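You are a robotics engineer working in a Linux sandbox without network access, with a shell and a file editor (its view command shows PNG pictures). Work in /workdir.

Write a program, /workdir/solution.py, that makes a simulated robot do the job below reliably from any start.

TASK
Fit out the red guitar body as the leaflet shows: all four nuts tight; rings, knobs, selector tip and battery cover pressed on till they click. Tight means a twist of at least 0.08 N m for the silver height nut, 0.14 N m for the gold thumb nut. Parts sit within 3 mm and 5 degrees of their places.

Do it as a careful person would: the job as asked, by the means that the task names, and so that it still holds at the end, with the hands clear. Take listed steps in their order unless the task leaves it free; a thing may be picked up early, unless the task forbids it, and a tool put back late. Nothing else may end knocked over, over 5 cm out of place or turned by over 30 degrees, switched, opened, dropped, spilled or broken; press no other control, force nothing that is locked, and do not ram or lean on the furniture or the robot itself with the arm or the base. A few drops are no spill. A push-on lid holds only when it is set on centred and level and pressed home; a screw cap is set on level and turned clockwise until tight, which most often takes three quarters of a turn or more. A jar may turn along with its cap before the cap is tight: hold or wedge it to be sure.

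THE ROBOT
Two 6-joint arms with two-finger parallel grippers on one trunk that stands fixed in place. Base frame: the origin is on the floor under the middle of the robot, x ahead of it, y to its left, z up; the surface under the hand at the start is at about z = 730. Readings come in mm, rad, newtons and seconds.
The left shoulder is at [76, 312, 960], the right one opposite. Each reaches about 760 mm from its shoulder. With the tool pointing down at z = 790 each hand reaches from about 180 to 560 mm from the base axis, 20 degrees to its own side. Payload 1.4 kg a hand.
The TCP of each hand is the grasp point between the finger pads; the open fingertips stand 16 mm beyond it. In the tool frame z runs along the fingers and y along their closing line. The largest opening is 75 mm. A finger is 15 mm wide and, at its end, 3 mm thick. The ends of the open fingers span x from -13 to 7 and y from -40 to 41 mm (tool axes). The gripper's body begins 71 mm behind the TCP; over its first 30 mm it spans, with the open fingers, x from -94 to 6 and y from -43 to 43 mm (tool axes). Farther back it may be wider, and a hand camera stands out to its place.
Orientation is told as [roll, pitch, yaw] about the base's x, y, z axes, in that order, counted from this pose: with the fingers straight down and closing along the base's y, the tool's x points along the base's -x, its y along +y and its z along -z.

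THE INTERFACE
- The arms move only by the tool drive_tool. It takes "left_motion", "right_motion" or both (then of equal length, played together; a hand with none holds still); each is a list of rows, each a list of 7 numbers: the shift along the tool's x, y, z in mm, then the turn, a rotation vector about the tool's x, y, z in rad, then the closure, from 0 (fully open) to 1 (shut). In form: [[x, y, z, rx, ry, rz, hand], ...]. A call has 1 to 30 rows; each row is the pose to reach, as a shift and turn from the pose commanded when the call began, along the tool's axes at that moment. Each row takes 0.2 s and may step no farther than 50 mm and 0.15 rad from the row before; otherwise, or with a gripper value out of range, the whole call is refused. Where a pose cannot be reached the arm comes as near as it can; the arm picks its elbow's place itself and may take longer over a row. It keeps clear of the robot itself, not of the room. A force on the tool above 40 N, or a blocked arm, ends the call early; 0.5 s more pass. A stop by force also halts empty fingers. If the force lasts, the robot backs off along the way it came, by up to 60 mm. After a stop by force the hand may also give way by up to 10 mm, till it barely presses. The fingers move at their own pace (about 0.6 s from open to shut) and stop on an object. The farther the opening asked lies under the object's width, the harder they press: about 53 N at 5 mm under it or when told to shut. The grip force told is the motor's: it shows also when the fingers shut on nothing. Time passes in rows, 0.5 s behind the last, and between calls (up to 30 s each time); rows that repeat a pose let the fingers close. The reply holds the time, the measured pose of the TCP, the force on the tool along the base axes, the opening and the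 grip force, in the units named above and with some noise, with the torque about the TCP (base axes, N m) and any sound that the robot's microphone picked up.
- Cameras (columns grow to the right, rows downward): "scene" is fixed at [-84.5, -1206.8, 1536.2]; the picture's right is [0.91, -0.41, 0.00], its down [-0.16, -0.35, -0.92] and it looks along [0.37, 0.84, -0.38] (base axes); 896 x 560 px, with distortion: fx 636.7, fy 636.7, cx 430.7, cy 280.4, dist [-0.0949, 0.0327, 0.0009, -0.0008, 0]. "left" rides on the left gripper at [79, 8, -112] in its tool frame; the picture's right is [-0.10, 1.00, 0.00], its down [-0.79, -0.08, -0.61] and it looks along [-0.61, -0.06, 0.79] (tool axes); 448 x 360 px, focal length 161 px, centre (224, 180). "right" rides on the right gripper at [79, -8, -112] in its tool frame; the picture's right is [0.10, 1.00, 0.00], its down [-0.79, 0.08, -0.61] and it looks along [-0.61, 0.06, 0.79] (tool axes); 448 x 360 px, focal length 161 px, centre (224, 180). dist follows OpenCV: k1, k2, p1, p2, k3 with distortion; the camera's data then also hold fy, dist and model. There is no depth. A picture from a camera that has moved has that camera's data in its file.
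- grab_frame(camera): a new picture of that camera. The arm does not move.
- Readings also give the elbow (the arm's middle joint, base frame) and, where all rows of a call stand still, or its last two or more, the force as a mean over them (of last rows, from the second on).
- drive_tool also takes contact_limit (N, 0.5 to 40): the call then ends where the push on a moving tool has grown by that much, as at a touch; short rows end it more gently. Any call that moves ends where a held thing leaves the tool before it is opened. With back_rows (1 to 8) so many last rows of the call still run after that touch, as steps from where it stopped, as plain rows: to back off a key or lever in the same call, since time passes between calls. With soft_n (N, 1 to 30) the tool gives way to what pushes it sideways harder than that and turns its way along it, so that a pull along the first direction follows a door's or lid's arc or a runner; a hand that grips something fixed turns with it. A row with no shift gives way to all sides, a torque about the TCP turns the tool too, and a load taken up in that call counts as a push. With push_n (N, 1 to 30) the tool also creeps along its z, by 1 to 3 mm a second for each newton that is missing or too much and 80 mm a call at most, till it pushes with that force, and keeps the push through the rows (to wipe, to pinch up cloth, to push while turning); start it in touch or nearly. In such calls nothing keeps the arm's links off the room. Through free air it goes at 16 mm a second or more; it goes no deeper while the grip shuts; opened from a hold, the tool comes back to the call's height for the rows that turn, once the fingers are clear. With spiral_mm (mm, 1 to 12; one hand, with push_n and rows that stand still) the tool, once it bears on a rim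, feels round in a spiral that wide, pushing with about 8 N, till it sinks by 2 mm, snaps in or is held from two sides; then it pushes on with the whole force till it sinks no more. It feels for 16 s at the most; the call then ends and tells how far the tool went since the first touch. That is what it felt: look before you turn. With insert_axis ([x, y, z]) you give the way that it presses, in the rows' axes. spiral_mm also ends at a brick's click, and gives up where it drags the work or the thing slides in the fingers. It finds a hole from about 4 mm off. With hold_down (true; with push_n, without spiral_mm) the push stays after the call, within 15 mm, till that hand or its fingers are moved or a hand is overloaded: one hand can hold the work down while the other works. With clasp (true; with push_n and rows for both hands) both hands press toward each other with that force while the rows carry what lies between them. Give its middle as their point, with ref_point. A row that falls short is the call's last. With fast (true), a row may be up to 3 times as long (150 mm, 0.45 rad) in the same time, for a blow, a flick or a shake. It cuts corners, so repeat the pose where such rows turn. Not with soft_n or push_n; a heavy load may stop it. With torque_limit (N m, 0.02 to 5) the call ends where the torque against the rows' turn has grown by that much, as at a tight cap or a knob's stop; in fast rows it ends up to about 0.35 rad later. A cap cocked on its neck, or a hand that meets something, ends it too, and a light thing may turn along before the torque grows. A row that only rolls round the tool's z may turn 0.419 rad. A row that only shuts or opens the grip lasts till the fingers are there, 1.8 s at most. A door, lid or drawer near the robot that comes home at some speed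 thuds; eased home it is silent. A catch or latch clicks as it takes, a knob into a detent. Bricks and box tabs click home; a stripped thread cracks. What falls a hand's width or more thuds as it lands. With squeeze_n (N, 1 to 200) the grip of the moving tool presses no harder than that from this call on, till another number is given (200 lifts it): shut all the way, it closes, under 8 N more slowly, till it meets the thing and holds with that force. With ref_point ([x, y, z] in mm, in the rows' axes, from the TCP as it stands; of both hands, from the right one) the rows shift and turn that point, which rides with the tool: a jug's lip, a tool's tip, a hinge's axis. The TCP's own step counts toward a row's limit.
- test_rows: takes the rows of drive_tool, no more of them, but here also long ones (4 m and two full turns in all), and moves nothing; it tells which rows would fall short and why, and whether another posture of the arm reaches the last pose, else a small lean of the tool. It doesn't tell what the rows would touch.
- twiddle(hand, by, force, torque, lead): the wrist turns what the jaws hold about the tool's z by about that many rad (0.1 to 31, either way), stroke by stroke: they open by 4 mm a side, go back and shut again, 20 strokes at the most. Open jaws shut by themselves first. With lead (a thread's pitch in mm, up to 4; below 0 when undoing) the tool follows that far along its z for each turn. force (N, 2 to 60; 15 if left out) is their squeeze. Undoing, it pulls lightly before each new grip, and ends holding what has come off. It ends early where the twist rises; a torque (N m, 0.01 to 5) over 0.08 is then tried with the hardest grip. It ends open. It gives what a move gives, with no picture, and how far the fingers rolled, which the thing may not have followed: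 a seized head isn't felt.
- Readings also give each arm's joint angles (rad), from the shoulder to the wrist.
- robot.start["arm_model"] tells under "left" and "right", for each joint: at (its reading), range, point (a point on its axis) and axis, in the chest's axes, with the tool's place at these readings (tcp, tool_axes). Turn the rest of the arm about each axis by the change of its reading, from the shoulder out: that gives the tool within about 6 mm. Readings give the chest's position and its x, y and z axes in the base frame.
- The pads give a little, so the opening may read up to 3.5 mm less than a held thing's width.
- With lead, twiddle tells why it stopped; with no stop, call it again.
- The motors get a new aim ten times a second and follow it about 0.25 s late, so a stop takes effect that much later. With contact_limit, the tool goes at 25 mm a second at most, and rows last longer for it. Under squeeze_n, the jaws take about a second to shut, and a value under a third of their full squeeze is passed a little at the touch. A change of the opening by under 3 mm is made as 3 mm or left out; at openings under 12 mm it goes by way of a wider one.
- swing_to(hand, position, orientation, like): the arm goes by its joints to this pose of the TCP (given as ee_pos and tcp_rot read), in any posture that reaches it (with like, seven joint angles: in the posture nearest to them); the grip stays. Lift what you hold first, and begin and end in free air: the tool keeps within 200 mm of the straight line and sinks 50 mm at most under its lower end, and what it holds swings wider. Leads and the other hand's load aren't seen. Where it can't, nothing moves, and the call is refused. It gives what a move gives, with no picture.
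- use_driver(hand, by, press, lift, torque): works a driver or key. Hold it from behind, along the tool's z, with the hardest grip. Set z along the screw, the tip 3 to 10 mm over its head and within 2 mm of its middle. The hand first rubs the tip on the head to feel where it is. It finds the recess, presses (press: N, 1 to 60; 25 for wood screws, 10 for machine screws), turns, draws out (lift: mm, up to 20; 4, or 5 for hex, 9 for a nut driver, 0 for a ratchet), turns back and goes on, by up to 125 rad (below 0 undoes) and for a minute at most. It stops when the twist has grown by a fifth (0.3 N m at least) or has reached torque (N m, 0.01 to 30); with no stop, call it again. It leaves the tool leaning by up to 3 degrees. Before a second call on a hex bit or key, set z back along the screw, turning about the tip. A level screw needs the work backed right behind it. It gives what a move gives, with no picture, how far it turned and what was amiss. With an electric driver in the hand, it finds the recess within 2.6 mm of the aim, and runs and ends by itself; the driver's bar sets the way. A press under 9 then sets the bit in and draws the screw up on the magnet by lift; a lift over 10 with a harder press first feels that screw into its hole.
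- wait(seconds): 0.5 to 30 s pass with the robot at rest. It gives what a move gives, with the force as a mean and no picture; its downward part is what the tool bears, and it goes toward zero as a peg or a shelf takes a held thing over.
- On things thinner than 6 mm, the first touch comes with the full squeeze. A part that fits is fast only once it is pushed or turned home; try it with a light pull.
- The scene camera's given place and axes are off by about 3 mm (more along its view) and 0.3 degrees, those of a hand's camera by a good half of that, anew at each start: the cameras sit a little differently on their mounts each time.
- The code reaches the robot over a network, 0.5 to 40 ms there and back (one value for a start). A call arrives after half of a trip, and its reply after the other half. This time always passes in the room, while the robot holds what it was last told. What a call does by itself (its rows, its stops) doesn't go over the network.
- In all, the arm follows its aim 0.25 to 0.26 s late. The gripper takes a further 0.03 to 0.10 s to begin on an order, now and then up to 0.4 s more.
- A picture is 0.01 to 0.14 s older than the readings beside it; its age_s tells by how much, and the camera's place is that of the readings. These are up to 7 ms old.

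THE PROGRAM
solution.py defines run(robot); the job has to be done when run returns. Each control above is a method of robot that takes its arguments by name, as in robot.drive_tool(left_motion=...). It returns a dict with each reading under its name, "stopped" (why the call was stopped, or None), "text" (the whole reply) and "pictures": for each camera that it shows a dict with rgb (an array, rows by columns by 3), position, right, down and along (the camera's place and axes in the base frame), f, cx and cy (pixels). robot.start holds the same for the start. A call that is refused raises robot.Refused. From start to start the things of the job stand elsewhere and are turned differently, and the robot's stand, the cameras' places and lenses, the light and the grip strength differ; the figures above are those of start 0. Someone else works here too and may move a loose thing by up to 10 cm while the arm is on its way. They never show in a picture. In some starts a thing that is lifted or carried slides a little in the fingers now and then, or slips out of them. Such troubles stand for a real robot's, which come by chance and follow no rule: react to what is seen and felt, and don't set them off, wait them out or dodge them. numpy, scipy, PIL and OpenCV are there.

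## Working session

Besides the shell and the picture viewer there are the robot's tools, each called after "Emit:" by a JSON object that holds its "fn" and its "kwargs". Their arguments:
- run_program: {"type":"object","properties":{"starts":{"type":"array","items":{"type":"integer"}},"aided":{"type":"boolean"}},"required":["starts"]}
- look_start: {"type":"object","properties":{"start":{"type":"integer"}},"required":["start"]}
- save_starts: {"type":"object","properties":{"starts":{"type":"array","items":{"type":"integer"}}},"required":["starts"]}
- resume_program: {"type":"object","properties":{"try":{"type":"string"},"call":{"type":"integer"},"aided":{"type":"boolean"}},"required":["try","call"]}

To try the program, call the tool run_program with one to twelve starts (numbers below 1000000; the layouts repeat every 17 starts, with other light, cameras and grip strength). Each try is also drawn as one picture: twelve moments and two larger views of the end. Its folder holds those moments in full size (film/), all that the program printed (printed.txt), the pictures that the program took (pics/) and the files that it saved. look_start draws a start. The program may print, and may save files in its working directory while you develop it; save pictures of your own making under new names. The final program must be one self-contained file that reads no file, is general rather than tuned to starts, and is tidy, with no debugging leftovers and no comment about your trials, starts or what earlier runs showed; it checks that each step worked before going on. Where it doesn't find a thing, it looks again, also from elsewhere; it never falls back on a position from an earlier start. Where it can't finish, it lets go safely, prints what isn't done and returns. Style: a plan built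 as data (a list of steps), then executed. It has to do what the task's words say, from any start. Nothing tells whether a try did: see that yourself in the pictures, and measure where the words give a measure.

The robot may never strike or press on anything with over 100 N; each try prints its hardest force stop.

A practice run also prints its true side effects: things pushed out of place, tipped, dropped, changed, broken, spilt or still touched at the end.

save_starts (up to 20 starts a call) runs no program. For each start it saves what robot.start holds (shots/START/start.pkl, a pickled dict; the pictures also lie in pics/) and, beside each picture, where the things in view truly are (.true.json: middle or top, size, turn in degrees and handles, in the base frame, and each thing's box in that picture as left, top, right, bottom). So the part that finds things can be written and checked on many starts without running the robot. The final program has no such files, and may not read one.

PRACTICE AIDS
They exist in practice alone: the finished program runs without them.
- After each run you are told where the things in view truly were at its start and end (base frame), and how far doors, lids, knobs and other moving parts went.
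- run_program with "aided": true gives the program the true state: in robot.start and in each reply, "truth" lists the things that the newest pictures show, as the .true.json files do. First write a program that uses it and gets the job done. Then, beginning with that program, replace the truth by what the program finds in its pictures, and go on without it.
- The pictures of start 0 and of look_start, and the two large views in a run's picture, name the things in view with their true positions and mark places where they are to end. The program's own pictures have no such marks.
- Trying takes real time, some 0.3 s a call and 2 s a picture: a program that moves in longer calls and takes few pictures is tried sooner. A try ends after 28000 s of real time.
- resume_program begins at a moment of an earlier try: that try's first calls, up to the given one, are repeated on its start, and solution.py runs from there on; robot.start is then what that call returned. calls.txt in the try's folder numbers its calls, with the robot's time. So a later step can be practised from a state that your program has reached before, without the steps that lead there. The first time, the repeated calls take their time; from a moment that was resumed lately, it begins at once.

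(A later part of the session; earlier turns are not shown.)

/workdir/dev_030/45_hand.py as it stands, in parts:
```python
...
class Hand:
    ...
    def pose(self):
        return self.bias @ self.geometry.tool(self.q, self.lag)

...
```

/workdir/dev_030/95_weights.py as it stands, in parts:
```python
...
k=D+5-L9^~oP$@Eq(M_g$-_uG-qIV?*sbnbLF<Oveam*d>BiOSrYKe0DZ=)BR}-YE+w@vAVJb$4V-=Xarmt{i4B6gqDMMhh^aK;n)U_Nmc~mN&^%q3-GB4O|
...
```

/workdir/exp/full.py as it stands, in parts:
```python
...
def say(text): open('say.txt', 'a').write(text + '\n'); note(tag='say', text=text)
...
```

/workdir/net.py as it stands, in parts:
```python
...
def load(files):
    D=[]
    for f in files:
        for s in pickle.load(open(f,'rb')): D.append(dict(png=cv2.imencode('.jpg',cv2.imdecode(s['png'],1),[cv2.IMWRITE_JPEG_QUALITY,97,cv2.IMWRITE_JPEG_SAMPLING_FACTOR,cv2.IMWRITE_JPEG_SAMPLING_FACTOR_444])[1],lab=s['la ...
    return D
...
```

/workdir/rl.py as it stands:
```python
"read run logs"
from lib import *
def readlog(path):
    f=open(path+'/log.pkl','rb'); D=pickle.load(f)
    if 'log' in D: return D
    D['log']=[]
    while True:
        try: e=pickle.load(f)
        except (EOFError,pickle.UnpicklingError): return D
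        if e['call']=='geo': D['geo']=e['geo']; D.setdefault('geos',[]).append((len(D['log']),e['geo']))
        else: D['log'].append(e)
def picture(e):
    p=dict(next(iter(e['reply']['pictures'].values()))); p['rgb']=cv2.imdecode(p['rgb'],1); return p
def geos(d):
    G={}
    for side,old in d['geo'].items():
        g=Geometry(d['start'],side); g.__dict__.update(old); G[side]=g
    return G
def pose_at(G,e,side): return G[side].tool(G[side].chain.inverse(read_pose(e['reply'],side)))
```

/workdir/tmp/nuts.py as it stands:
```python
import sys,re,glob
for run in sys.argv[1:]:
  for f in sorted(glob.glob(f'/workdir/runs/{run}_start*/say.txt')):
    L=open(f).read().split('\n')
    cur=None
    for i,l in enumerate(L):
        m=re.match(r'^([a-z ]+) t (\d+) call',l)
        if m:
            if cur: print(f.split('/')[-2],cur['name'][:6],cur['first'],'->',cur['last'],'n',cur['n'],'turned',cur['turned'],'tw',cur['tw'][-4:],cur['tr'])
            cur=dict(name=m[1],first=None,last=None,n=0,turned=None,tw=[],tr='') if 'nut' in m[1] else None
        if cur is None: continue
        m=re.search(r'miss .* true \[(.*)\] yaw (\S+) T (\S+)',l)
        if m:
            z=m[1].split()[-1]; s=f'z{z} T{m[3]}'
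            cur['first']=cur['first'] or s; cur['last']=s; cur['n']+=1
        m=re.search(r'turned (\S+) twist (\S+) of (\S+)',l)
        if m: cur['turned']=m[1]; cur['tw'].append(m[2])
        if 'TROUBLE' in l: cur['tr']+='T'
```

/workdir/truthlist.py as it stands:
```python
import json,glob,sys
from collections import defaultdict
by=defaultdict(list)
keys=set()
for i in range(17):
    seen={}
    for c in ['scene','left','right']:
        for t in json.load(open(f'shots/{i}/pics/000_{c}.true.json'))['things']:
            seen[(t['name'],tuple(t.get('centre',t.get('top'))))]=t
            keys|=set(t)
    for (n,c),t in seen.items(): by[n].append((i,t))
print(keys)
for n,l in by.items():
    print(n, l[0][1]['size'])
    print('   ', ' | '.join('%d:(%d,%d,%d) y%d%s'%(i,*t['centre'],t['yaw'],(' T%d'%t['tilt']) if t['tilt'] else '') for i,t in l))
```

```bash
cd /workdir && cat build.py b.sh r.sh; cat tmp/smoke.py; sed -n 1,242p dev/10_geom.py | head -130
```

```text
import glob,sys
def source(extra=()):
    return ''.join(open(f).read() for f in sorted(glob.glob('/workdir/dev/[0-9][0-9]_*.py'))+list(extra))
if __name__=='__main__':
    open('/workdir/solution.py','w').write(source(sys.argv[1:]))
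#!/bin/bash
cd /workdir && python3 build.py exp/rec.py exp/full.py ${1:+exp/$1.py} && python3 -c "exec(open('solution.py').read())"
#!/bin/bash
cd /workdir; export OMP_NUM_THREADS=1 OPENBLAS_NUM_THREADS=1 PYTHONPATH=/workdir:/workdir/tmp:$PYTHONPATH; exec python3 "$@"
"runs the fitting code against a perfect arm"
from rl import *
import lib
d=readlog('/workdir/runs/029_start119'); G=geos(d)
class R:
    start=d['start']; truth=None
    class Refused(Exception): pass
    def __init__(s): s.T={k:read_pose(s.start,k) for k in G}; s.w={k:75. for k in G}; s.rows=s.calls=0; s.tq=0; s.heard=None; s.part=20
    def rep(s):
        r={'stopped':None,'text':'','heard':s.heard}; s.heard=None; s.calls+=1
        for k,T in s.T.items(): r.update({k+'_ee_pos':T[:3,3].tolist(),k+'_tcp_rot':Rotation.from_matrix(T[:3,:3]@DOWN).as_euler('xyz').tolist(),k+'_width':s.w[k],k+'_joint angles':[0]*7,k+'_ft_force':[0,0,0],k+'_wrist_torque':[0,0,s.tq() if s.tq else 0.]})
        return r
    def drive_tool(s,**kw):
        k='left' if 'left_motion' in kw else 'right'; rows=np.array(kw[k+'_motion']); P=[np.eye(4)]+[frame(r[:3],rot(r[3:6])) for r in rows]
        m=np.array([twist_to(a,b) for a,b in zip(P,P[1:])]); assert np.linalg.norm(m[:,:3],axis=1).max()<50 and np.linalg.norm(m[:,3:],axis=1).max()<.15
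        s.T[k]=s.T[k]@P[-1]; s.rows+=len(rows); s.w[k]=max(s.part-1.3,75*(1-rows[-1,6])); return s.rep()
    def swing_to(s,**kw): return s.rep()
lib.last_stop=lib.truth_only=lib.against_truth=lambda *a:''
r=R(); b=Bench(r)
for h in b.hands: h.geometry.__dict__.update({k:v for k,v in G[h.side].__dict__.items() if k!='chain'}); h.ground=b.bare; h.travel(PARKED,0)
b.look=b.look_at_body=lambda h:None; b.refit_load=lambda *a:0.; b.refit_base=lambda h,v,p:p.pose; b.inspect=lambda p,home:home
press=Hand.press
def press2(h,*a): r.heard='snap'; press(h,*a)
Hand.press=press2
def fetch(step,goal):
    part=Part(step.kind,resting(step.kind,np.eye(3),np.array([-200.,-130,-36]))); b.parts.append(part)
    m=plan_move(b.hands,b.ground(part),part,step,goal,None,1e3); b.use(m.hand); m.hand.travel(raised(m.tool,40)); r.part=m.width
    b.chart=Chart(b.bare,m.hand.geometry.body); b.pick(part,m); return m.hand
b.fetch=fetch
PLAN[4].entry=PLAN[5].entry=7
for step in PLAN[3:]:
    n=r.rows,r.calls; r.tq=lambda:.5 if step.thread and b.parts[-1].turned>37.7 else 0.
    b.recover=lambda:1/0; do_step(b,step); print(step.kind.name,r.rows-n[0],r.calls-n[1],flush=True)
import base64
import contextlib
import functools
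import io
import itertools
import zlib
from dataclasses import dataclass, field
from types import SimpleNamespace

import cv2
import numpy as np
from scipy.spatial import ConvexHull
from scipy.spatial.transform import Rotation

# ---------------------------------------------------------------- geometry

X, Y, Z = np.eye(3)
DOWN = np.diag([-1.0, 1.0, -1.0])  # tool axes with the fingers straight down


def unit(v):
    return v / (np.linalg.norm(v, axis=-1, keepdims=True) + 1e-12)


def cross(a, b):
    i, j = [1, 2, 0], [2, 0, 1]
    return a[..., i] * b[..., j] - a[..., j] * b[..., i]


def rot(vector):
    return cv2.Rodrigues(np.array(vector, float))[0]


def rotvec(R):
    return cv2.Rodrigues(np.ascontiguousarray(R, float))[0].ravel()


def frame(p=(0, 0, 0), R=np.eye(3)):
    T = np.eye(4)
    T[:3, :3], T[:3, 3] = R, p
    return T


def inv(T):
    return frame(-T[:3, :3].T @ T[:3, 3], T[:3, :3].T)


def apply(T, points):
    return np.asarray(points, float) @ T[:3, :3].T + T[:3, 3]


def nudge(T, twist):
    """T shifted by twist[:3] and turned about its own origin by twist[3:], in world axes."""
    return frame(T[:3, 3] + twist[:3], rot(twist[3:]) @ T[:3, :3])


def twist_to(T, goal):
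    return np.r_[goal[:3, 3] - T[:3, 3], rotvec(goal[:3, :3] @ T[:3, :3].T)]


def apart(a, b, lever=50.0):
    """How far two poses differ, with turns counted at this lever."""
    return np.linalg.norm(twist_to(a, b) * np.repeat([1, lever], 3))


def levelled(T, height):
    """T without its tilt, at this height."""
    return frame([*T[:2, 3], height], rot(np.arctan2(T[1, 0], T[0, 0]) * Z))


def carry(origin, other):
    """The matrix that turns a twist about one origin into the same motion about another."""
    M = np.eye(6)
    M[:3, 3:] = cross(np.eye(3), other - origin).T
    return M


def raised(T, height):
    return frame(T[:3, 3] + height * Z, T[:3, :3])


def about(centre, turn):
    """A turn about the upright line through a point."""
    return frame(centre, rot(turn * Z)) @ frame(-centre)


def angle(a, b):
    return float(np.arccos(np.clip(unit(a) @ unit(b), -1, 1)))


def turn_onto(a, b):
    """The least rotation that takes direction a to direction b."""
    axis = cross(a, b)
    if np.linalg.norm(axis) < 1e-9:
        axis = cross(a, X if abs(a[0]) < 0.9 else Y)
    return rot(unit(axis) * angle(a, b))


def spread(shift, turn):
    """A diagonal pose covariance from standard deviations in mm and rad."""
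    return np.diag(np.r_[np.broadcast_to(shift, 3), np.broadcast_to(turn, 3)] ** 2.0)


def in_axes(R, cov):
    """A pose covariance that is given in a frame's own axes, in the world's."""
    M = np.kron(np.eye(2), R)
    return M @ cov @ M.T


def circle(r, x=0.0, y=0.0, n=24):
    t = np.arange(n) * 2 * np.pi / n
    return np.c_[x + r * np.cos(t), y + r * np.sin(t)]


def rectangle(length, width, x=0.0, y=0.0, corner=0.0):
    signs = np.array([[1, 1], [-1, 1], [-1, -1], [1, -1]])
    centres = signs * [length / 2 - corner, width / 2 - corner] + [x, y]
    if not corner:
        return centres
    t = np.arange(4)[:, None] * np.pi / 2 + np.linspace(0, np.pi / 2, 4)
    return (centres[:, None] + corner * np.stack([np.cos(t), np.sin(t)], -1)).reshape(-1, 2)


def at_height(outline, z):
    return np.c_[outline, np.full(len(outline), float(z))]


class Solid:
    """A convex body: its corners and its bounding planes."""
```

```bash
cd /workdir && python3 truthlist.py | grep -A1 -E "thumb nut|height nut|knob" | cut -c1-1200; cat > tmp/tn.py <<'E'
from rl import *
import glob,re
P=pickle.load(open('/workdir/data/poses.pkl','rb'))
print(type(P), len(P)); k=list(P)[:2]; print(k, P[k[0]] if not isinstance(P[k[0]],dict) else P[k[0]].keys())
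E
./r.sh tmp/tn.py; python3 tmp/nuts.py 028 030 | grep thumb | cut -c1-150
```

```text
silver height nut [20.0, 20.0, 8.0]
    0:(518,433,734) y175 | 0:(387,263,746) y-177 | 1:(619,326,746) y2 | 1:(371,250,734) y-74 | 2:(359,433,734) y29 T180 | 2:(453,307,746) y-113 | 3:(383,403,746) y-70 | 3:(368,296,746) y31 | 4:(362,246,734) y109 | 4:(410,248,746) y-166 | 5:(395,269,746) y-89 | 5:(347,280,746) y-33 | 6:(409,147,746) y-85 | 6:(345,318,746) y-169 | 7:(677,202,746) y153 | 7:(420,304,746) y-147 | 8:(441,285,746) y-158 | 8:(374,443,740) y30 T51 | 9:(282,169,746) y-36 | 9:(435,273,746) y-15 | 10:(563,111,746) y-86 | 10:(436,322,740) y-11 T50 | 11:(537,153,746) y-133 | 11:(394,287,746) y-134 | 12:(401,388,746) y-109 | 12:(296,433,734) y-65 | 13:(295,385,746) y-59 | 13:(265,176,734) y-67 | 14:(290,331,746) y71 | 15:(354,248,746) y131 | 15:(394,254,746) y175 | 16:(280,334,734) y75 | 16:(286,115,746) y-169
gold thumb nut [21.0, 21.0, 12.0]
    0:(522,346,748) y-32 | 0:(351,221,748) y82 | 1:(371,172,741) y-163 T42 | 1:(403,323,748) y-104 | 2:(368,176,740) y86 T90 | 2:(366,339,740) y-86 T90 | 3:(314,267,740) y-84 T90 | 3:(435,240,748) y96 | 4:(388,72,748) y-131 | 4:(403,330,748) y64 | 5:(311,209,736) y-11 | 5:(313,353,740) y-74 T90 | 6:(352,110,748) y-155 | 6:(344,274,748) y-50 | 7:(588,220,748) y-108 | 7:(366,337,740) y-81 T90 | 8:(369,331,736) y30 | 8:(362,214,736) y178 | 9:(263,77,740) y-82 T90 | 9:(623,240,736) y94 | 10:(383,274,748) y-19 | 10:(407,65,748) y-10 | 11:(363,-41,736) y-118 | 11:(361,58,736) y95 | 12:(330,367,748) y-114 | 12:(475,316,748) y-63 | 13:(292,18,748) y-121 | 13:(276,484,736) y-163 | 14:(270,290,740) y-93 T90 | 15:(353,330,748) y56 | 15:(352,401,748) y110 | 16:(346,218,748) y-21 | 16:(284,-79,748) y118
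black control knob [21.0, 21.0, 17.0]
    0:(541,-206,750) y105 | 0:(637,-293,750) y-141 | 1:(396,-443,750) y161 | 1:(400,-129,750) y28 | 2:(402,113,750) y131 | 2:(547,-238,750) y-28 | 3:(499,-212,750) y-70 | 3:(339,-291,750) y-179 | 4:(737,-301,740) y-79 T89 | 4:(549,-260,750) y-167 | 5:(428,-230,750) y-136 | 5:(437,-330,750) y-24 | 6:(413,-271,750) y20 | 6:(622,-263,750) y67 | 7:(534,-345,750) y89 | 8:(469,-355,750) y3 | 9:(337,-161,750) y9 | 9:(492,-206,750) y88 | 10:(705,-367,750) y-32 | 10:(567,-423,750) y134 | 11:(404,-62,750) y-98 | 11:(406,-358,750) y82 | 12:(297,-396,750) y-10 | 12:(576,-395,750) y77 | 13:(283,-227,750) y-116 | 13:(340,-202,750) y-42 | 14:(606,-327,750) y9 | 14:(476,-273,750) y-167 | 15:(340,-97,750) y-42 | 15:(467,-299,750) y119 | 16:(425,-315,750) y-141 | 16:(269,-418,738) y18
<class 'dict'> 292
[(0, 'black battery cover', 628, -414, 751, 72, 0), (0, 'black control knob', 487, -139, 750, 96, 0)] [[ -0.95  -0.31   0.   406.  ]
 [  0.31  -0.95   0.   111.  ]
 [  0.     0.     1.   -27.  ]
 [  0.     0.     0.     1.  ]]
030_start119 thumb  z28. T0 -> z22. T0 n 22 turned 6.18 tw ['0.44', '0.32', '0.07', '0.56'] 
030_start119 thumb  z28. T0 -> z22. T0 n 14 turned 6.16 tw ['0.26', '0.27', '0.39', '0.40'] 
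030_start120 thumb  z28. T0 -> z22. T0 n 23 turned 6.25 tw ['0.05', '0.64', '0.08', '0.59'] 
030_start120 thumb  z28. T0 -> z22. T0 n 20 turned 6.25 tw ['0.28', '0.38', '0.36', '0.77'] 
030_start121 thumb  z28. T0 -> z22. T0 n 26 turned 6.25 tw ['0.26', '0.32', '0.34', '0.40'] 
030_start121 thumb  z28. T0 -> z22. T0 n 16 turned 6.22 tw ['0.32', '0.31', '0.03', '0.61'] TT
030_start122 thumb  z28. T0 -> z22. T0 n 23 turned 6.24 tw ['0.06', '0.32', '0.49', '0.48'] 
030_start122 thumb  z22. T180 -> z22. T180 n 110 turned 15.00 tw ['0.10', '0.06', '0.05', '0.04'] TTTTT
030_start124 thumb  z28. T0 -> z22. T0 n 22 turned 6.18 tw ['0.41', '0.13', '0.14', '0.57'] 
030_start124 thumb  z28. T0 -> z22. T0 n 14 turned 6.29 tw ['0.25', '0.29', '0.34', '0.59'] 
030_start125 thumb  z28. T0 -> z22. T0 n 22 turned 6.18 tw ['0.19', '0.34', '0.23', '0.66'] 
030_start125 thumb  z28. T0 -> z22. T0 n 14 turned 6.19 tw ['0.32', '0.48', '0.21', '0.47'] 
030_start126 thumb  z28. T0 -> z22. T0 n 26 turned 6.19 tw ['0.32', '0.31', '0.33', '0.68'] 
030_start126 thumb  z28. T0 -> z22. T0 n 16 turned 6.38 tw ['0.24', '0.13', '0.46', '0.35'] 
030_start127 thumb  z28. T0 -> z22. T0 n 26 turned 6.31 tw ['0.28', '0.34', '0.32', '0.58'] T
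030_start127 thumb  None -> None n 0 turned None tw [] TTTTT
030_start128 thumb  z28. T0 -> z22. T0 n 14 turned 6.06 tw ['0.21', '0.30', '0.51', '0.50'] 
030_start128 thumb  z22. T180 -> z22. T179 n 79 turned 13.32 tw ['0.06', '0.05', '0.07', '0.07'] TTTTT
030_start129 thumb  z28. T0 -> z22. T0 n 26 turned 6.13 tw ['0.13', '0.25', '0.43', '0.41'] TTTT
030_start129 thumb  z28. T0 -> z22. T0 n 20 turned 6.25 tw ['0.30', '0.36', '0.15', '0.47'] 
030_start130 thumb  z28. T0 -> z22. T0 n 22 turned 6.12 tw ['0.14', '0.20', '0.37', '0.39'] 
030_start130 thumb  z28. T0 -> z22. T0 n 20 turned 6.13 tw ['0.17', '0.34', '0.58', '0.41'] 
030_start131 thumb  z28. T0 -> z22. T0 n 14 turned 6.25 tw ['0.19', '0.29', '0.31', '0.34'] 
030_start131 thumb  z28. T0 -> z22. T0 n 14 turned 6.06 tw ['0.13', '0.15', '0.38', '0.42'] 
```

```bash
cd /workdir && cat > tmp/tn.py <<'E'
from rl import *
import glob,re,sys
for st in (121,122,124,126,128,127,120):
    d=readlog(f'/workdir/runs/030_start{st}'); G=geos(d)
    last=None; cur=None; out=[]
    for e in d['log']:
        if e['call']=='drive_tool': last=e; side='left' if 'left_motion' in e['args'] else 'right'
        if e['call']!='note': continue
        if e.get('tag')=='examine' and e['kind']=='thumb nut': pose=e['pose']
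        if e.get('tag')=='say':
            t=e['text']
            m=re.match(r'^([a-z ]+) t (\d+) call',t)
            if m: cur=m[1]; R0=None
            if cur!='thumb nut': continue
            if t.startswith('  width'): R0=pose_at(G,last,side)[:3,:3]; p0=pose.copy()
            if t.startswith(('  put at','  dab 0')):
                R1=pose_at(G,last,side)[:3,:3]; up=(R1@R0.T).T@Z
                print(st,'from',p0[:3,3].round(0),'axis',p0[:3,2].round(2),'became up',up.round(2),t[:8])
E
./r.sh tmp/tn.py
```

```text
121 from [-296. -200.  -38.] axis [-0.03  1.    0.  ] became up [ 0.03 -0.91  0.4 ]   put at
121 from [-293. -146.  -30.] axis [0. 0. 1.] became up [-0.   -0.01  1.  ]   dab 0 
121 from [-133. -196.  -42.] axis [0. 0. 1.] became up [-0.03 -0.    1.  ]   dab 0 
121 from [-133. -196.  -42.] axis [0. 0. 1.] became up [-0.    0.02  1.  ]   put at
121 from [-108. -157.  -26.] axis [ 1.   -0.04  0.  ] became up [ 0.98 -0.04  0.2 ]   put at
121 from [-293. -144.  -30.] axis [0. 0. 1.] became up [ 0.01 -0.02  1.  ]   dab 0 
122 from [-247.  -81.  -30.] axis [0. 0. 1.] became up [-0.02  0.01  1.  ]   dab 0 
122 from [-273. -202.  -38.] axis [-0.1  1.   0. ] became up [-0.09  0.91  0.4 ]   put at
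122 from [-236. -123.  -30.] axis [0. 0. 1.] became up [-0.01  0.01  1.  ]   dab 0 
124 from [-216. -204.  -42.] axis [0. 0. 1.] became up [ 0.   -0.02  1.  ]   dab 0 
124 from [-360. -203.  -38.] axis [-0.18  0.98  0.  ] became up [ 0.16 -0.88  0.46]   put at
124 from [-187. -147.  -30.] axis [0. 0. 1.] became up [-0.   -0.03  1.  ]   dab 0 
126 from [-227.   22.  -30.] axis [0. 0. 1.] became up [-0.    0.01  1.  ]   dab 0 
126 from [-344. -200.  -38.] axis [-0.14  0.99  0.  ] became up [ 0.14 -0.94  0.32]   put at
126 from [-234. -144.  -30.] axis [0. 0. 1.] became up [-0.01  0.01  1.  ]   dab 0 
128 from [-197.  157.  -42.] axis [0. 0. 1.] became up [-0.   -0.02  1.  ]   dab 0 
128 from [ -34. -201.  -42.] axis [0. 0. 1.] became up [-0.02 -0.02  1.  ]   dab 0 
128 from [ -34. -201.  -42.] axis [0. 0. 1.] became up [-0. -0.  1.]   put at
128 from [-205.  -72.  -26.] axis [0.98 0.19 0.  ] became up [-0.95 -0.17  0.27]   put at
128 from [ -80. -158.  -30.] axis [0. 0. 1.] became up [-0.01  0.02  1.  ]   dab 0 
127 from [-171. -204.  -42.] axis [-0.  0.  1.] became up [0. 0. 1.]   dab 0 
120 from [-229. -195.  -36.] axis [-0.01 -0.72  0.69] became up [-0.01 -0.72  0.69]   put at
120 from [-294. -143.  -30.] axis [0. 0. 1.] became up [-0.   -0.01  1.  ]   dab 0 
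120 from [-380. -163.  -30.] axis [-0.  0.  1.] became up [0.   0.01 1.  ]   dab 0 
```

```bash
cd /workdir && cat > tmp/td.py <<'E'
import sys,re,glob
for f in sorted(glob.glob(f'/workdir/runs/030_start*/say.txt')):
    L=open(f).read().split('\n'); cur=None; last=None
    for l in L:
        m=re.match(r'^([a-z ]+) t (\d+) call',l)
        if m: cur=m[1]
        if cur!='thumb nut': continue
        m=re.match(r'  dab (\d+) aim .* top (\S+) landed \[(.*)\] now \[(.*)\]',l)
        if m: last=(m[1],float(m[2]),float(m[3].split()[-1]),float(m[4].split()[-1]))
        if l.startswith('  sink') and last: print(f.split('/')[-2][-3:],last,'sunk %.1f'%(last[1]-last[3]),l[:40]); last=None
E
python3 tmp/td.py; tail -2 tmp/net4.log
```

```text
119 ('1', 4.7, 5.1, 1.0) sunk 3.7   sink left 0.0 z 42.8 F [-4.3, 1.0, 3.1
119 ('1', 5.2, 3.3, 1.4) sunk 3.8   sink left 0.0 z 40.9 F [-3.5, 0.3, 4.2
120 ('2', 5.0, 3.7, 0.9) sunk 4.1   sink left 0.0 z 41.2 F [-5.5, 2.2, 4.3
120 ('1', 4.3, 0.2, 0.2) sunk 4.1   sink left 0.0 z 41.5 F [-1.4, 1.1, 5.4
121 ('2', 5.7, 1.7, 1.9) sunk 3.8   sink left 0.0 z 42.7 F [-4.0, 1.8, 5.3
121 ('3', 4.7, 0.3, 0.5) sunk 4.2   sink left 0.0 z 40.4 F [-6.0, 1.4, 4.8
122 ('1', 4.0, -0.0, -0.1) sunk 4.1   sink left 0.0 z 41.9 F [-1.7, -0.5, 5.
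122 ('1', 4.0, -0.4, -5.7) sunk 9.7   sink left 0.0 z 33.3 F [-4.1, 3.3, 1.7
124 ('2', 5.9, 1.5, 1.7) sunk 4.2   sink left 0.0 z 42.6 F [-7.7, 3.1, 3.7
124 ('5', 5.5, 1.1, 1.1) sunk 4.4   sink left 0.0 z 41.3 F [-7.0, 2.8, 4.0
125 ('1', 4.2, 3.6, -0.3) sunk 4.5   sink left 0.0 z 40.8 F [-6.5, 3.1, 3.0
125 ('1', 3.0, -1.5, -1.6) sunk 4.6   sink left 0.0 z 38.5 F [-1.7, 1.2, 4.7
126 ('1', 4.8, 1.9, 1.0) sunk 3.8   sink left 0.0 z 44.0 F [3.0, -0.8, 5.7
126 ('1', 4.4, 0.3, 0.1) sunk 4.3   sink left 0.0 z 39.9 F [-5.1, 1.4, 3.2
127 ('2', 5.4, 4.9, 1.5) sunk 3.9   sink left 0.0 z 43.6 F [-3.3, 1.8, 4.5
128 ('1', 4.8, 1.0, 1.0) sunk 3.8   sink left 0.0 z 44.8 F [-3.9, 0.8, 5.3
128 ('1', 4.1, -3.1, -3.1) sunk 7.2   sink left 0.0 z 36.5 F [-4.7, 1.4, -0.
129 ('2', 5.0, 4.7, 1.2) sunk 3.8   sink left 0.0 z 41.1 F [-8.6, -3.1, 4.
129 ('1', 7.2, 7.8, 3.8) sunk 3.4   sink left 4.1 z 46.4 F [5.5, -4.2, 1.2
130 ('1', 4.3, 0.6, 0.4) sunk 3.9   sink left 0.0 z 41.7 F [3.5, -0.9, 5.9
130 ('2', 3.0, -0.8, -1.1) sunk 4.1   sink left 0.0 z 40.5 F [-4.5, 1.5, 4.0
131 ('1', 3.1, -0.6, -0.9) sunk 4.0   sink left 0.0 z 39.2 F [-7.9, 4.8, 3.1
131 ('2', 2.6, -1.3, -1.4) sunk 4.0   sink left 0.0 z 38.1 F [-4.5, 1.3, 4.2
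50000 6385s loss 0.1748 up 0.184 [0.99 0.82 0.65 0.83 0.69 0.92 0.91 0.82 0.87 0.78 0.81 0.84 0.61 0.77]
55000 6832s loss 0.1656 up 0.168 [0.99 0.83 0.66 0.85 0.75 0.92 0.91 0.82 0.83 0.77 0.78 0.75 0.58 0.75]
```

```bash
cd /workdir && cat tmp/sec.sh; awk '/^thumb nut t/{n++} n==1' runs/030_start129/say.txt | grep -v -E "turned|miss \[.*true" | awk '/dab/{d++; if(d%24>3) next} /load/{if(d%24>3) next} {print}' | cut -c1-150 | head -90
```

```text
#!/bin/bash
# sec.sh RUN from to [width]
awk "/^$2/{f=1} /^$3/{if(f&&n)exit} f{n++;print}" /workdir/runs/$1/say.txt | sed 's/stopped in //; s/(\(left\|right\) hand): the //; s/ by the amount//; s/; the commanded pose is now the measured one//; s/  */ /g; s/\[ /[/g' | cut -c1-${4:-150}
thumb nut t 1511 call 690 real 1119 cpu 101
  seen [1.07] [0.76] [-176.7 -160.1  -30. ] T0 err [-5.1 -1.   0. ] trueT 0
    plan 9.4 take 1.3 onward 7.0 stops 63
  seen [1.04, 0.57] [0.75, 0.51] [-177.1 -160.   -30. ] T0 err [-5.4 -0.9  0. ] trueT 0
  left tilt 37 final True opening 39 miss [-0.3  0.   0.5]
  width 18.3 of 21.0
    load 0.78 found 35/35 value 0.51 gain -0.00 moved 0.1 err [-9.3 -2.3 -0.4] trueT 0
  fitting at tilt 37 lift 0.0
    load 0.58 found 26/24 value 0.24 gain 0.05 moved 0.4 err [-4.9 -6.2  2. ] trueT 1
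    load 0.65 found 29/30 value 0.28 gain 0.04 moved 0.6 err [-4.2 -6.6  1.6] trueT 0
  dab 0 aim [-3.9  2.2] top 3.2 landed [-2.9  2.7  6.2] now [-2.2  2.9  6.2]
    load 0.55 found 24/24 value 0.21 gain 0.01 moved 0.1 err [-6.5 -5.8  2.6] trueT 1
  dab 1 aim [0. 0.] top 6.2 landed [ 0.3 -1.2  6.5] now [ 0.2 -0.5  6.5]
    load 0.72 found 33/33 value 0.35 gain 0.00 moved 0.3 err [-5.3 -6.5  2.6] trueT 0
  dab 2 aim [0.  0.5] top 6.5 landed [-0.4  0.2  6.2] now [0.5 0.2 6.2]
    load 0.64 found 28/28 value 0.27 gain -0.00 moved 0.3 err [-5.3 -6.6  2. ] trueT 0
  dab 23 aim [-1.8  0.8] top 6.6 landed [-1.7  0.6  6.3] now [-1.5  1.1  6.1]
  TROUBLE the thumb nut did not go in | 
    load 0.61 found 27/13 value -0.48 gain 0.17 moved 0.2 err [-7.1 -7.   1.5] trueT 1
  put at [-186. -144.  -36.] tilt 39 slant 0 lift 0.0 miss [-0.4  1.1  0.8]
  seen [1.11] [0.81] [-185.7 -141.1  -30. ] T0 err [-5. -1.  0.] trueT 0
    plan 11.4 take 1.3 onward 8.5 stops 63
  seen [1.09, 0.48] [0.81, 0.53] [-186.1 -141.   -30. ] T0 err [-5.4 -0.9  0. ] trueT 0
  left tilt 37 final True opening 39 miss [-0.2  1.9  1.2]
  width 19.1 of 21.0
    load 0.83 found 45/44 value 0.60 gain 0.01 moved 1.4 err [-7.7 -1.8 -1.1] trueT 1
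  fitting at tilt 38 lift 0.0
    load 0.62 found 32/33 value 0.12 gain 0.03 moved 0.3 err [-2.1 -4.7  1.7] trueT 1
    load 0.66 found 35/36 value 0.28 gain 0.02 moved 0.5 err [-2.5 -4.   1.2] trueT 1
  dab 0 aim [-4.5  0.6] top 3.2 landed [-3.4  1.7  5.1] now [-2.7  1.6  5. ]
    load 0.59 found 30/31 value 0.12 gain 0.06 moved 0.9 err [-2.6 -4.2  2.1] trueT 1
  dab 1 aim [0. 0.] top 5.0 landed [0.3 1.8 8. ] now [0.9 2.1 5.8]
    load 0.57 found 29/29 value 0.03 gain 0.05 moved 0.3 err [-2.4 -4.3  1.9] trueT 1
  dab 2 aim [ 0.  -0.2] top 5.8 landed [-0.3 -0.7  5. ] now [ 0.5 -0.2  5.2]
    load 0.57 found 28/31 value 0.27 gain 0.06 moved 0.3 err [-3.1 -5.   2.4] trueT 1
  dab 23 aim [-2.2 -0.8] top 6.1 landed [-1.4  0.3  5.9] now [-0.3  0.5  6.1]
  TROUBLE the thumb nut did not go in | 
    load 0.63 found 32/35 value 0.54 gain 0.02 moved 0.7 err [-3.8 -5.7  1.4] trueT 2
  put at [-186. -144.  -36.] tilt 39 slant 0 lift 0.0 miss [-1.6 -0.2  0.2]
  seen [1.02] [0.78] [-189.1 -143.2  -30. ] T0 err [-5.4 -1.1  0. ] trueT 0
    plan 11.5 take 1.3 onward 8.6 stops 63
  seen [1.01, 0.47] [0.77, 0.62] [-189.3 -142.9  -30. ] T0 err [-5.7 -0.8  0. ] trueT 0
  left tilt 37 final True opening 39 miss [-0.6  1.3  1.2]
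  width 18.6 of 21.0
    load 0.78 found 40/40 value 0.56 gain 0.00 moved 1.0 err [-8.5 -1.9 -1.6] trueT 0
  fitting at tilt 38 lift 0.0
    load 0.61 found 31/32 value 0.12 gain 0.05 moved 0.2 err [-5.9 -3.4  1.6] trueT 1
    load 0.66 found 34/35 value 0.21 gain 0.04 moved 0.2 err [-5.3 -3.2  1.9] trueT 2
  dab 0 aim [-2.9  3.5] top 3.2 landed [-3.4  5.1  5.3] now [-3.6  5.3  5.4]
    load 0.68 found 34/35 value 0.07 gain 0.04 moved 0.1 err [-6.  -3.8  1.5] trueT 1
  dab 1 aim [0. 0.] top 5.4 landed [ 0.1 -0.4  6.8] now [0.1 0.3 5.5]
    load 0.68 found 35/36 value 0.23 gain 0.03 moved 0.1 err [-5.5 -2.9  1.8] trueT 1
  dab 2 aim [0.  0.5] top 5.5 landed [-0.9  0.1  5.6] now [-0.6  0.6  5.4]
    load 0.68 found 35/36 value 0.29 gain 0.03 moved 0.2 err [-5.8 -3.4  1.7] trueT 1
  dab 23 aim [0.5 2.2] top 6.1 landed [0.7 2.  5.4] now [0.6 2.8 5.5]
  TROUBLE the thumb nut did not go in | 
    load 0.65 found 33/32 value 0.08 gain 0.05 moved 0.4 err [-6.  -3.2  1.6] trueT 1
  put at [-186. -144.  -36.] tilt 40 slant 0 lift 0.0 miss [ 1.1  0.4 -0.4]
  seen [1.11] [0.81] [-184.8 -143.7  -30. ] T0 err [-5.2 -1.6  0. ] trueT 0
    plan 13.1 take 1.3 onward 8.6 stops 63
  seen [1.11, 0.37] [0.8, 0.6] [-184.9 -143.4  -30. ] T0 err [-5.3 -1.3  0. ] trueT 0
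  left tilt 45 final True opening 39 miss [0.  1.4 0.5]
  width 18.3 of 21.0
    load 0.74 found 35/34 value 0.11 gain 0.02 moved 1.5 err [-7.8 -1.5 -1.3] trueT 0
  fitting at tilt 45 lift 0.0
    load 0.66 found 31/15 value -0.50 gain 0.07 moved 0.3 err [-1.4 -6.1  1.2] trueT 1
    load 0.67 found 32/20 value 0.01 gain 0.05 moved 0.1 err [-1.4 -4.6  1.3] trueT 1
  dab 0 aim [-4.4 -0.8] top 3.2 landed [-4.2 -1.   4.6] now [-3.7 -0.6  4.7]
    load 0.65 found 30/16 value -0.50 gain 0.06 moved 0.1 err [-1.  -6.3  1.3] trueT 2
  dab 1 aim [0. 0.] top 4.7 landed [-0.4 -0.2  5.1] now [-0.3 -0.1  5.1]
    load 0.64 found 30/30 value 0.10 gain 0.01 moved 0.1 err [-1.5 -6.2  1.3] trueT 1
  dab 2 aim [0.5 0.2] top 5.1 landed [ 1.8 -0.1  5.3] now [2.4 1.  5.1]
    load 0.63 found 30/19 value -0.23 gain 0.05 moved 0.1 err [-1.  -5.6  1.8] trueT 1
  dab 23 aim [0.2 0.2] top 5.4 landed [-0.2  1.   5.3] now [-0.3  1.1  5.1]
  TROUBLE the thumb nut did not go in | 
    load 0.66 found 31/14 value -0.33 gain 0.00 moved 0.3 err [-1.5 -4.1  0.8] trueT 0
  put at [-186. -144.  -36.] tilt 46 slant 0 lift 0.0 miss [-0.5  0.9  0.3]
  seen [1.12] [0.81] [-187.4 -143.1  -30. ] T0 err [-4.8 -2.   0. ] trueT 0
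    plan 13.5 take 1.3 onward 8.9 stops 63
  seen [1.25] [0.81] [-183.7 -141.9  -30. ] T0 err [-1.  -0.8  0. ] trueT 0
    plan 11.5 take 1.9 onward 8.9 stops 63
  seen [1.23, 0.66] [0.8, 0.75] [-183.8 -141.8  -30. ] T0 err [-1.1 -0.7  0. ] trueT 0
  right tilt 45 final True opening 39 miss [ 0.2 -0.9 -0.2]
  width 19.7 of 21.0
    load 0.68 found 30/29 value 0.04 gain -0.01 moved 0.2 err [-0.8  0.1  0.5] trueT 0
  fitting at tilt 45 lift 0.0
    load 0.73 found 32/19 value -0.45 gain 0.01 moved 0.2 err [-1.  -0.4  0.5] trueT 0
    load 0.70 found 31/18 value -0.23 gain 0.03 moved 0.1 err [-0.3  0.6  0.5] trueT 1
  dab 0 aim [-3.4 -3. ] top 3.2 landed [-3.5 -2.7  4.7] now [-3.1 -1.9  4.6]
    load 0.65 found 32/18 value -0.23 gain 0.01 moved 0.2 err [-0.2 -0.6  0.5] trueT 0
```

```bash
cd /workdir && cat tmp/mk.py; cat tmp/replay.py | head -60; ./r.sh tmp/mk.py 030_start129 left 640 730 | cut -c1-200 | head -40
```

```text
"mk.py RUN side a b : mark fits"
from rl import *
d=readlog('/workdir/runs/'+sys.argv[1]); side=sys.argv[2]; a,b=int(sys.argv[3]),int(sys.argv[4]); last=None; G=geos(d); pose={}
for at,e in enumerate(d['log']):
    if e['call']!='note':
        for s in G:
            if s+'_width' in e['reply']: pose[s]=read_pose(e['reply'],s)
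    if e['call']=='grab_frame': last=e
    if e.get('tag')=='marks' and last['args']['camera']==side and a<=last['n']<=b:
        q=G[side].chain.inverse(pose[side])
        print(last['n'],'sc %.2f am %3.0f'%(e['score'],e['amount']),'body' if e['play'] else 'edge',(twist_to(np.eye(4),e['pose'])*[1,1,1,1000,1000,1000]).round(1),'q',q.round(2))
for n,g in d['geos'][:8]: print(g[side]['body'][:3,3].round(1),(g[side]['errors'][:11]*1000).round(0))
"replay(run, stop_call, hook): run that try's own solution.py on its logged replies"
import pickle,cv2,numpy as np,os,sys
class Stop(BaseException): pass
class Fake:
    class Refused(Exception): pass
    def __init__(s,d,stop): s.start=d['start']; s.calls=[e for e in d['log'] if e['call']!='note']; s.i=0; s.stop=stop; s.warn=0
    def __getattr__(s,name):
        def call(**kw):
            if s.i>=s.stop: raise Stop
            e=s.calls[s.i]; s.i+=1
            assert e['call']==name,(e['n'],e['call'],name)
            for k,v in kw.items():
                if k.endswith('motion') and (np.shape(v)!=np.shape(e['args'][k]) or np.abs(np.subtract(v,e['args'][k])).max()>0.2) and s.warn<3: s.warn+=1; print('differs',e['n'])
            r=dict(e['reply'])
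            if r.get('pictures'): r['pictures']={c:{**p,'rgb':cv2.imdecode(p['rgb'],1)} for c,p in r['pictures'].items()}
            return r
        return call
def replay(run,stop,hook=None,source=None):
    from rl import readlog; d=readlog(f'/workdir/runs/{run}'); g={'__name__':'sol'}; import types; m=types.ModuleType('sol'); sys.modules['sol']=m; g=m.__dict__
    exec(compile(source or open(f'/workdir/runs/{run}/solution.py').read(),'sol','exec'),g)
    g['say']=lambda t:None; g['note']=lambda **k:None; g['record']=lambda e:g['LOG'].append(e); g['dump']=lambda *a:None
    os.makedirs('/tmp/rp',exist_ok=True); os.chdir('/tmp/rp'); fake=Fake(d,stop); g['FAKE']=fake
    if hook: hook(g)
    try: g['run'](fake)
    except Stop: pass
    os.chdir('/workdir'); return g
642 sc 0.80 am 272 body [-1.5  1.2 -0.1  3.5 -0.9 -3.4] q [0.54 1.19 0.55 0.98 1.81 0.51]
654 sc 0.78 am 263 body [-2.1  1.5 -0.3  2.2  0.5 -0.7] q [0.54 1.13 0.62 0.95 1.8  0.51]
657 sc 0.77 am 142 body [-1.1  1.1  0.4  0.9 -0.2 -0.6] q [0.35 0.85 1.09 0.69 1.49 1.07]
660 sc 0.73 am  27 edge [ 1.3  2.4  1.3  4.8 -1.8 -1.1] q [0.16 1.03 0.89 0.61 1.5  0.74]
663 sc 0.68 am  27 edge [ 0.9  1.1  1.   2.9 -2.2 -0.8] q [0.31 1.14 0.84 0.52 1.74 0.26]
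674 sc 0.73 am  22 edge [ 0.6  0.6  0.7  2.1 -1.7 -0.6] q [0.31 1.17 0.83 0.52 1.74 0.25]
677 sc 0.81 am 202 body [-2.2 -0.4 -0.9  0.1 -1.   5.1] q [0.65 1.15 0.68 0.8  1.91 0.56]
682 sc 0.79 am 251 body [-2.6 -0.5 -0.1  2.4 -1.9  5.3] q [0.65 1.12 0.77 0.72 1.93 0.57]
690 sc 0.84 am 221 body [-2.3  0.8 -0.7  0.7  1.5  4.6] q [0.64 1.18 0.54 0.9  1.93 0.58]
693 sc 0.84 am  45 edge [ 1.5  0.1  0.5  1.3 -2.7  2.9] q [0.49 1.01 0.88 1.25 1.57 0.69]
696 sc 0.70 am  37 edge [ 1.2 -0.5  4.1  8.1 -4.8  0.3] q [ 0.57  0.4   2.17 -0.08  1.5  -0.06]
705 sc 0.73 am  36 edge [ 1.   0.7  3.4  7.  -4.   1.2] q [ 0.58  0.42  2.18 -0.11  1.49 -0.07]
708 sc 0.74 am 172 body [-2.8  0.9 -0.3  3.9  0.7 -9.3] q [ 0.47  1.03  0.87  0.57  1.53 -0.01]
710 sc 0.74 am 186 body [-3.1  0.5 -0.3  3.3 -0.3 -8.2] q [ 0.47  1.07  0.88  0.55  1.53 -0.02]
717 sc 0.74 am 165 body [-0.6  0.8 -1.   2.3  2.6 -6. ] q [ 0.46  1.06  0.86  0.54  1.52 -0.02]
723 sc 0.76 am 165 body [-2.   1.3 -0.6  3.3  2.  -5.3] q [ 0.47  1.08  0.83  0.58  1.54 -0.01]
729 sc 0.75 am 189 body [-1.9  1.3 -0.4  2.6  0.5 -4.1] q [ 0.47  1.09  0.8   0.59  1.53 -0.01]
[ 560.8 -104.7  776.5] [  -0.  -42.   14.    8.    8.  -17.    3.    1.   -0.   16. -489.]
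[ 560.8 -104.7  776.5] [  -0.  -42.   14.    8.    8.  -17.    3.    1.   -0.   16. -489.]
[ 560.7 -104.4  774.5] [  -0.  -42.   27.    5.    8.  -16.    3.   -0.   -4.   15. -493.]
[ 561.  -107.9  775.5] [  -0.  -41.   26.    5.    8.  -16.    3.   -0.   -2.   13. -465.]
[ 559.1 -107.1  775.4] [  -0.  -29.   13.    7.    5.  -16.    2.    3.   -6.   21. -468.]
[ 560.5 -107.7  775.2] [  -0.  -26.    9.    6.    6.  -17.    2.    3.   -3.   20. -470.]
[ 560.4 -107.4  773.6] [  -0.  -14.   13.   14.    5.  -12.    1.    0.    4.   19. -477.]
[ 561.2 -105.6  773.3] [  -0.  -10.   10.   13.    6.  -13.    1.    1.    4.   18. -467.]
```

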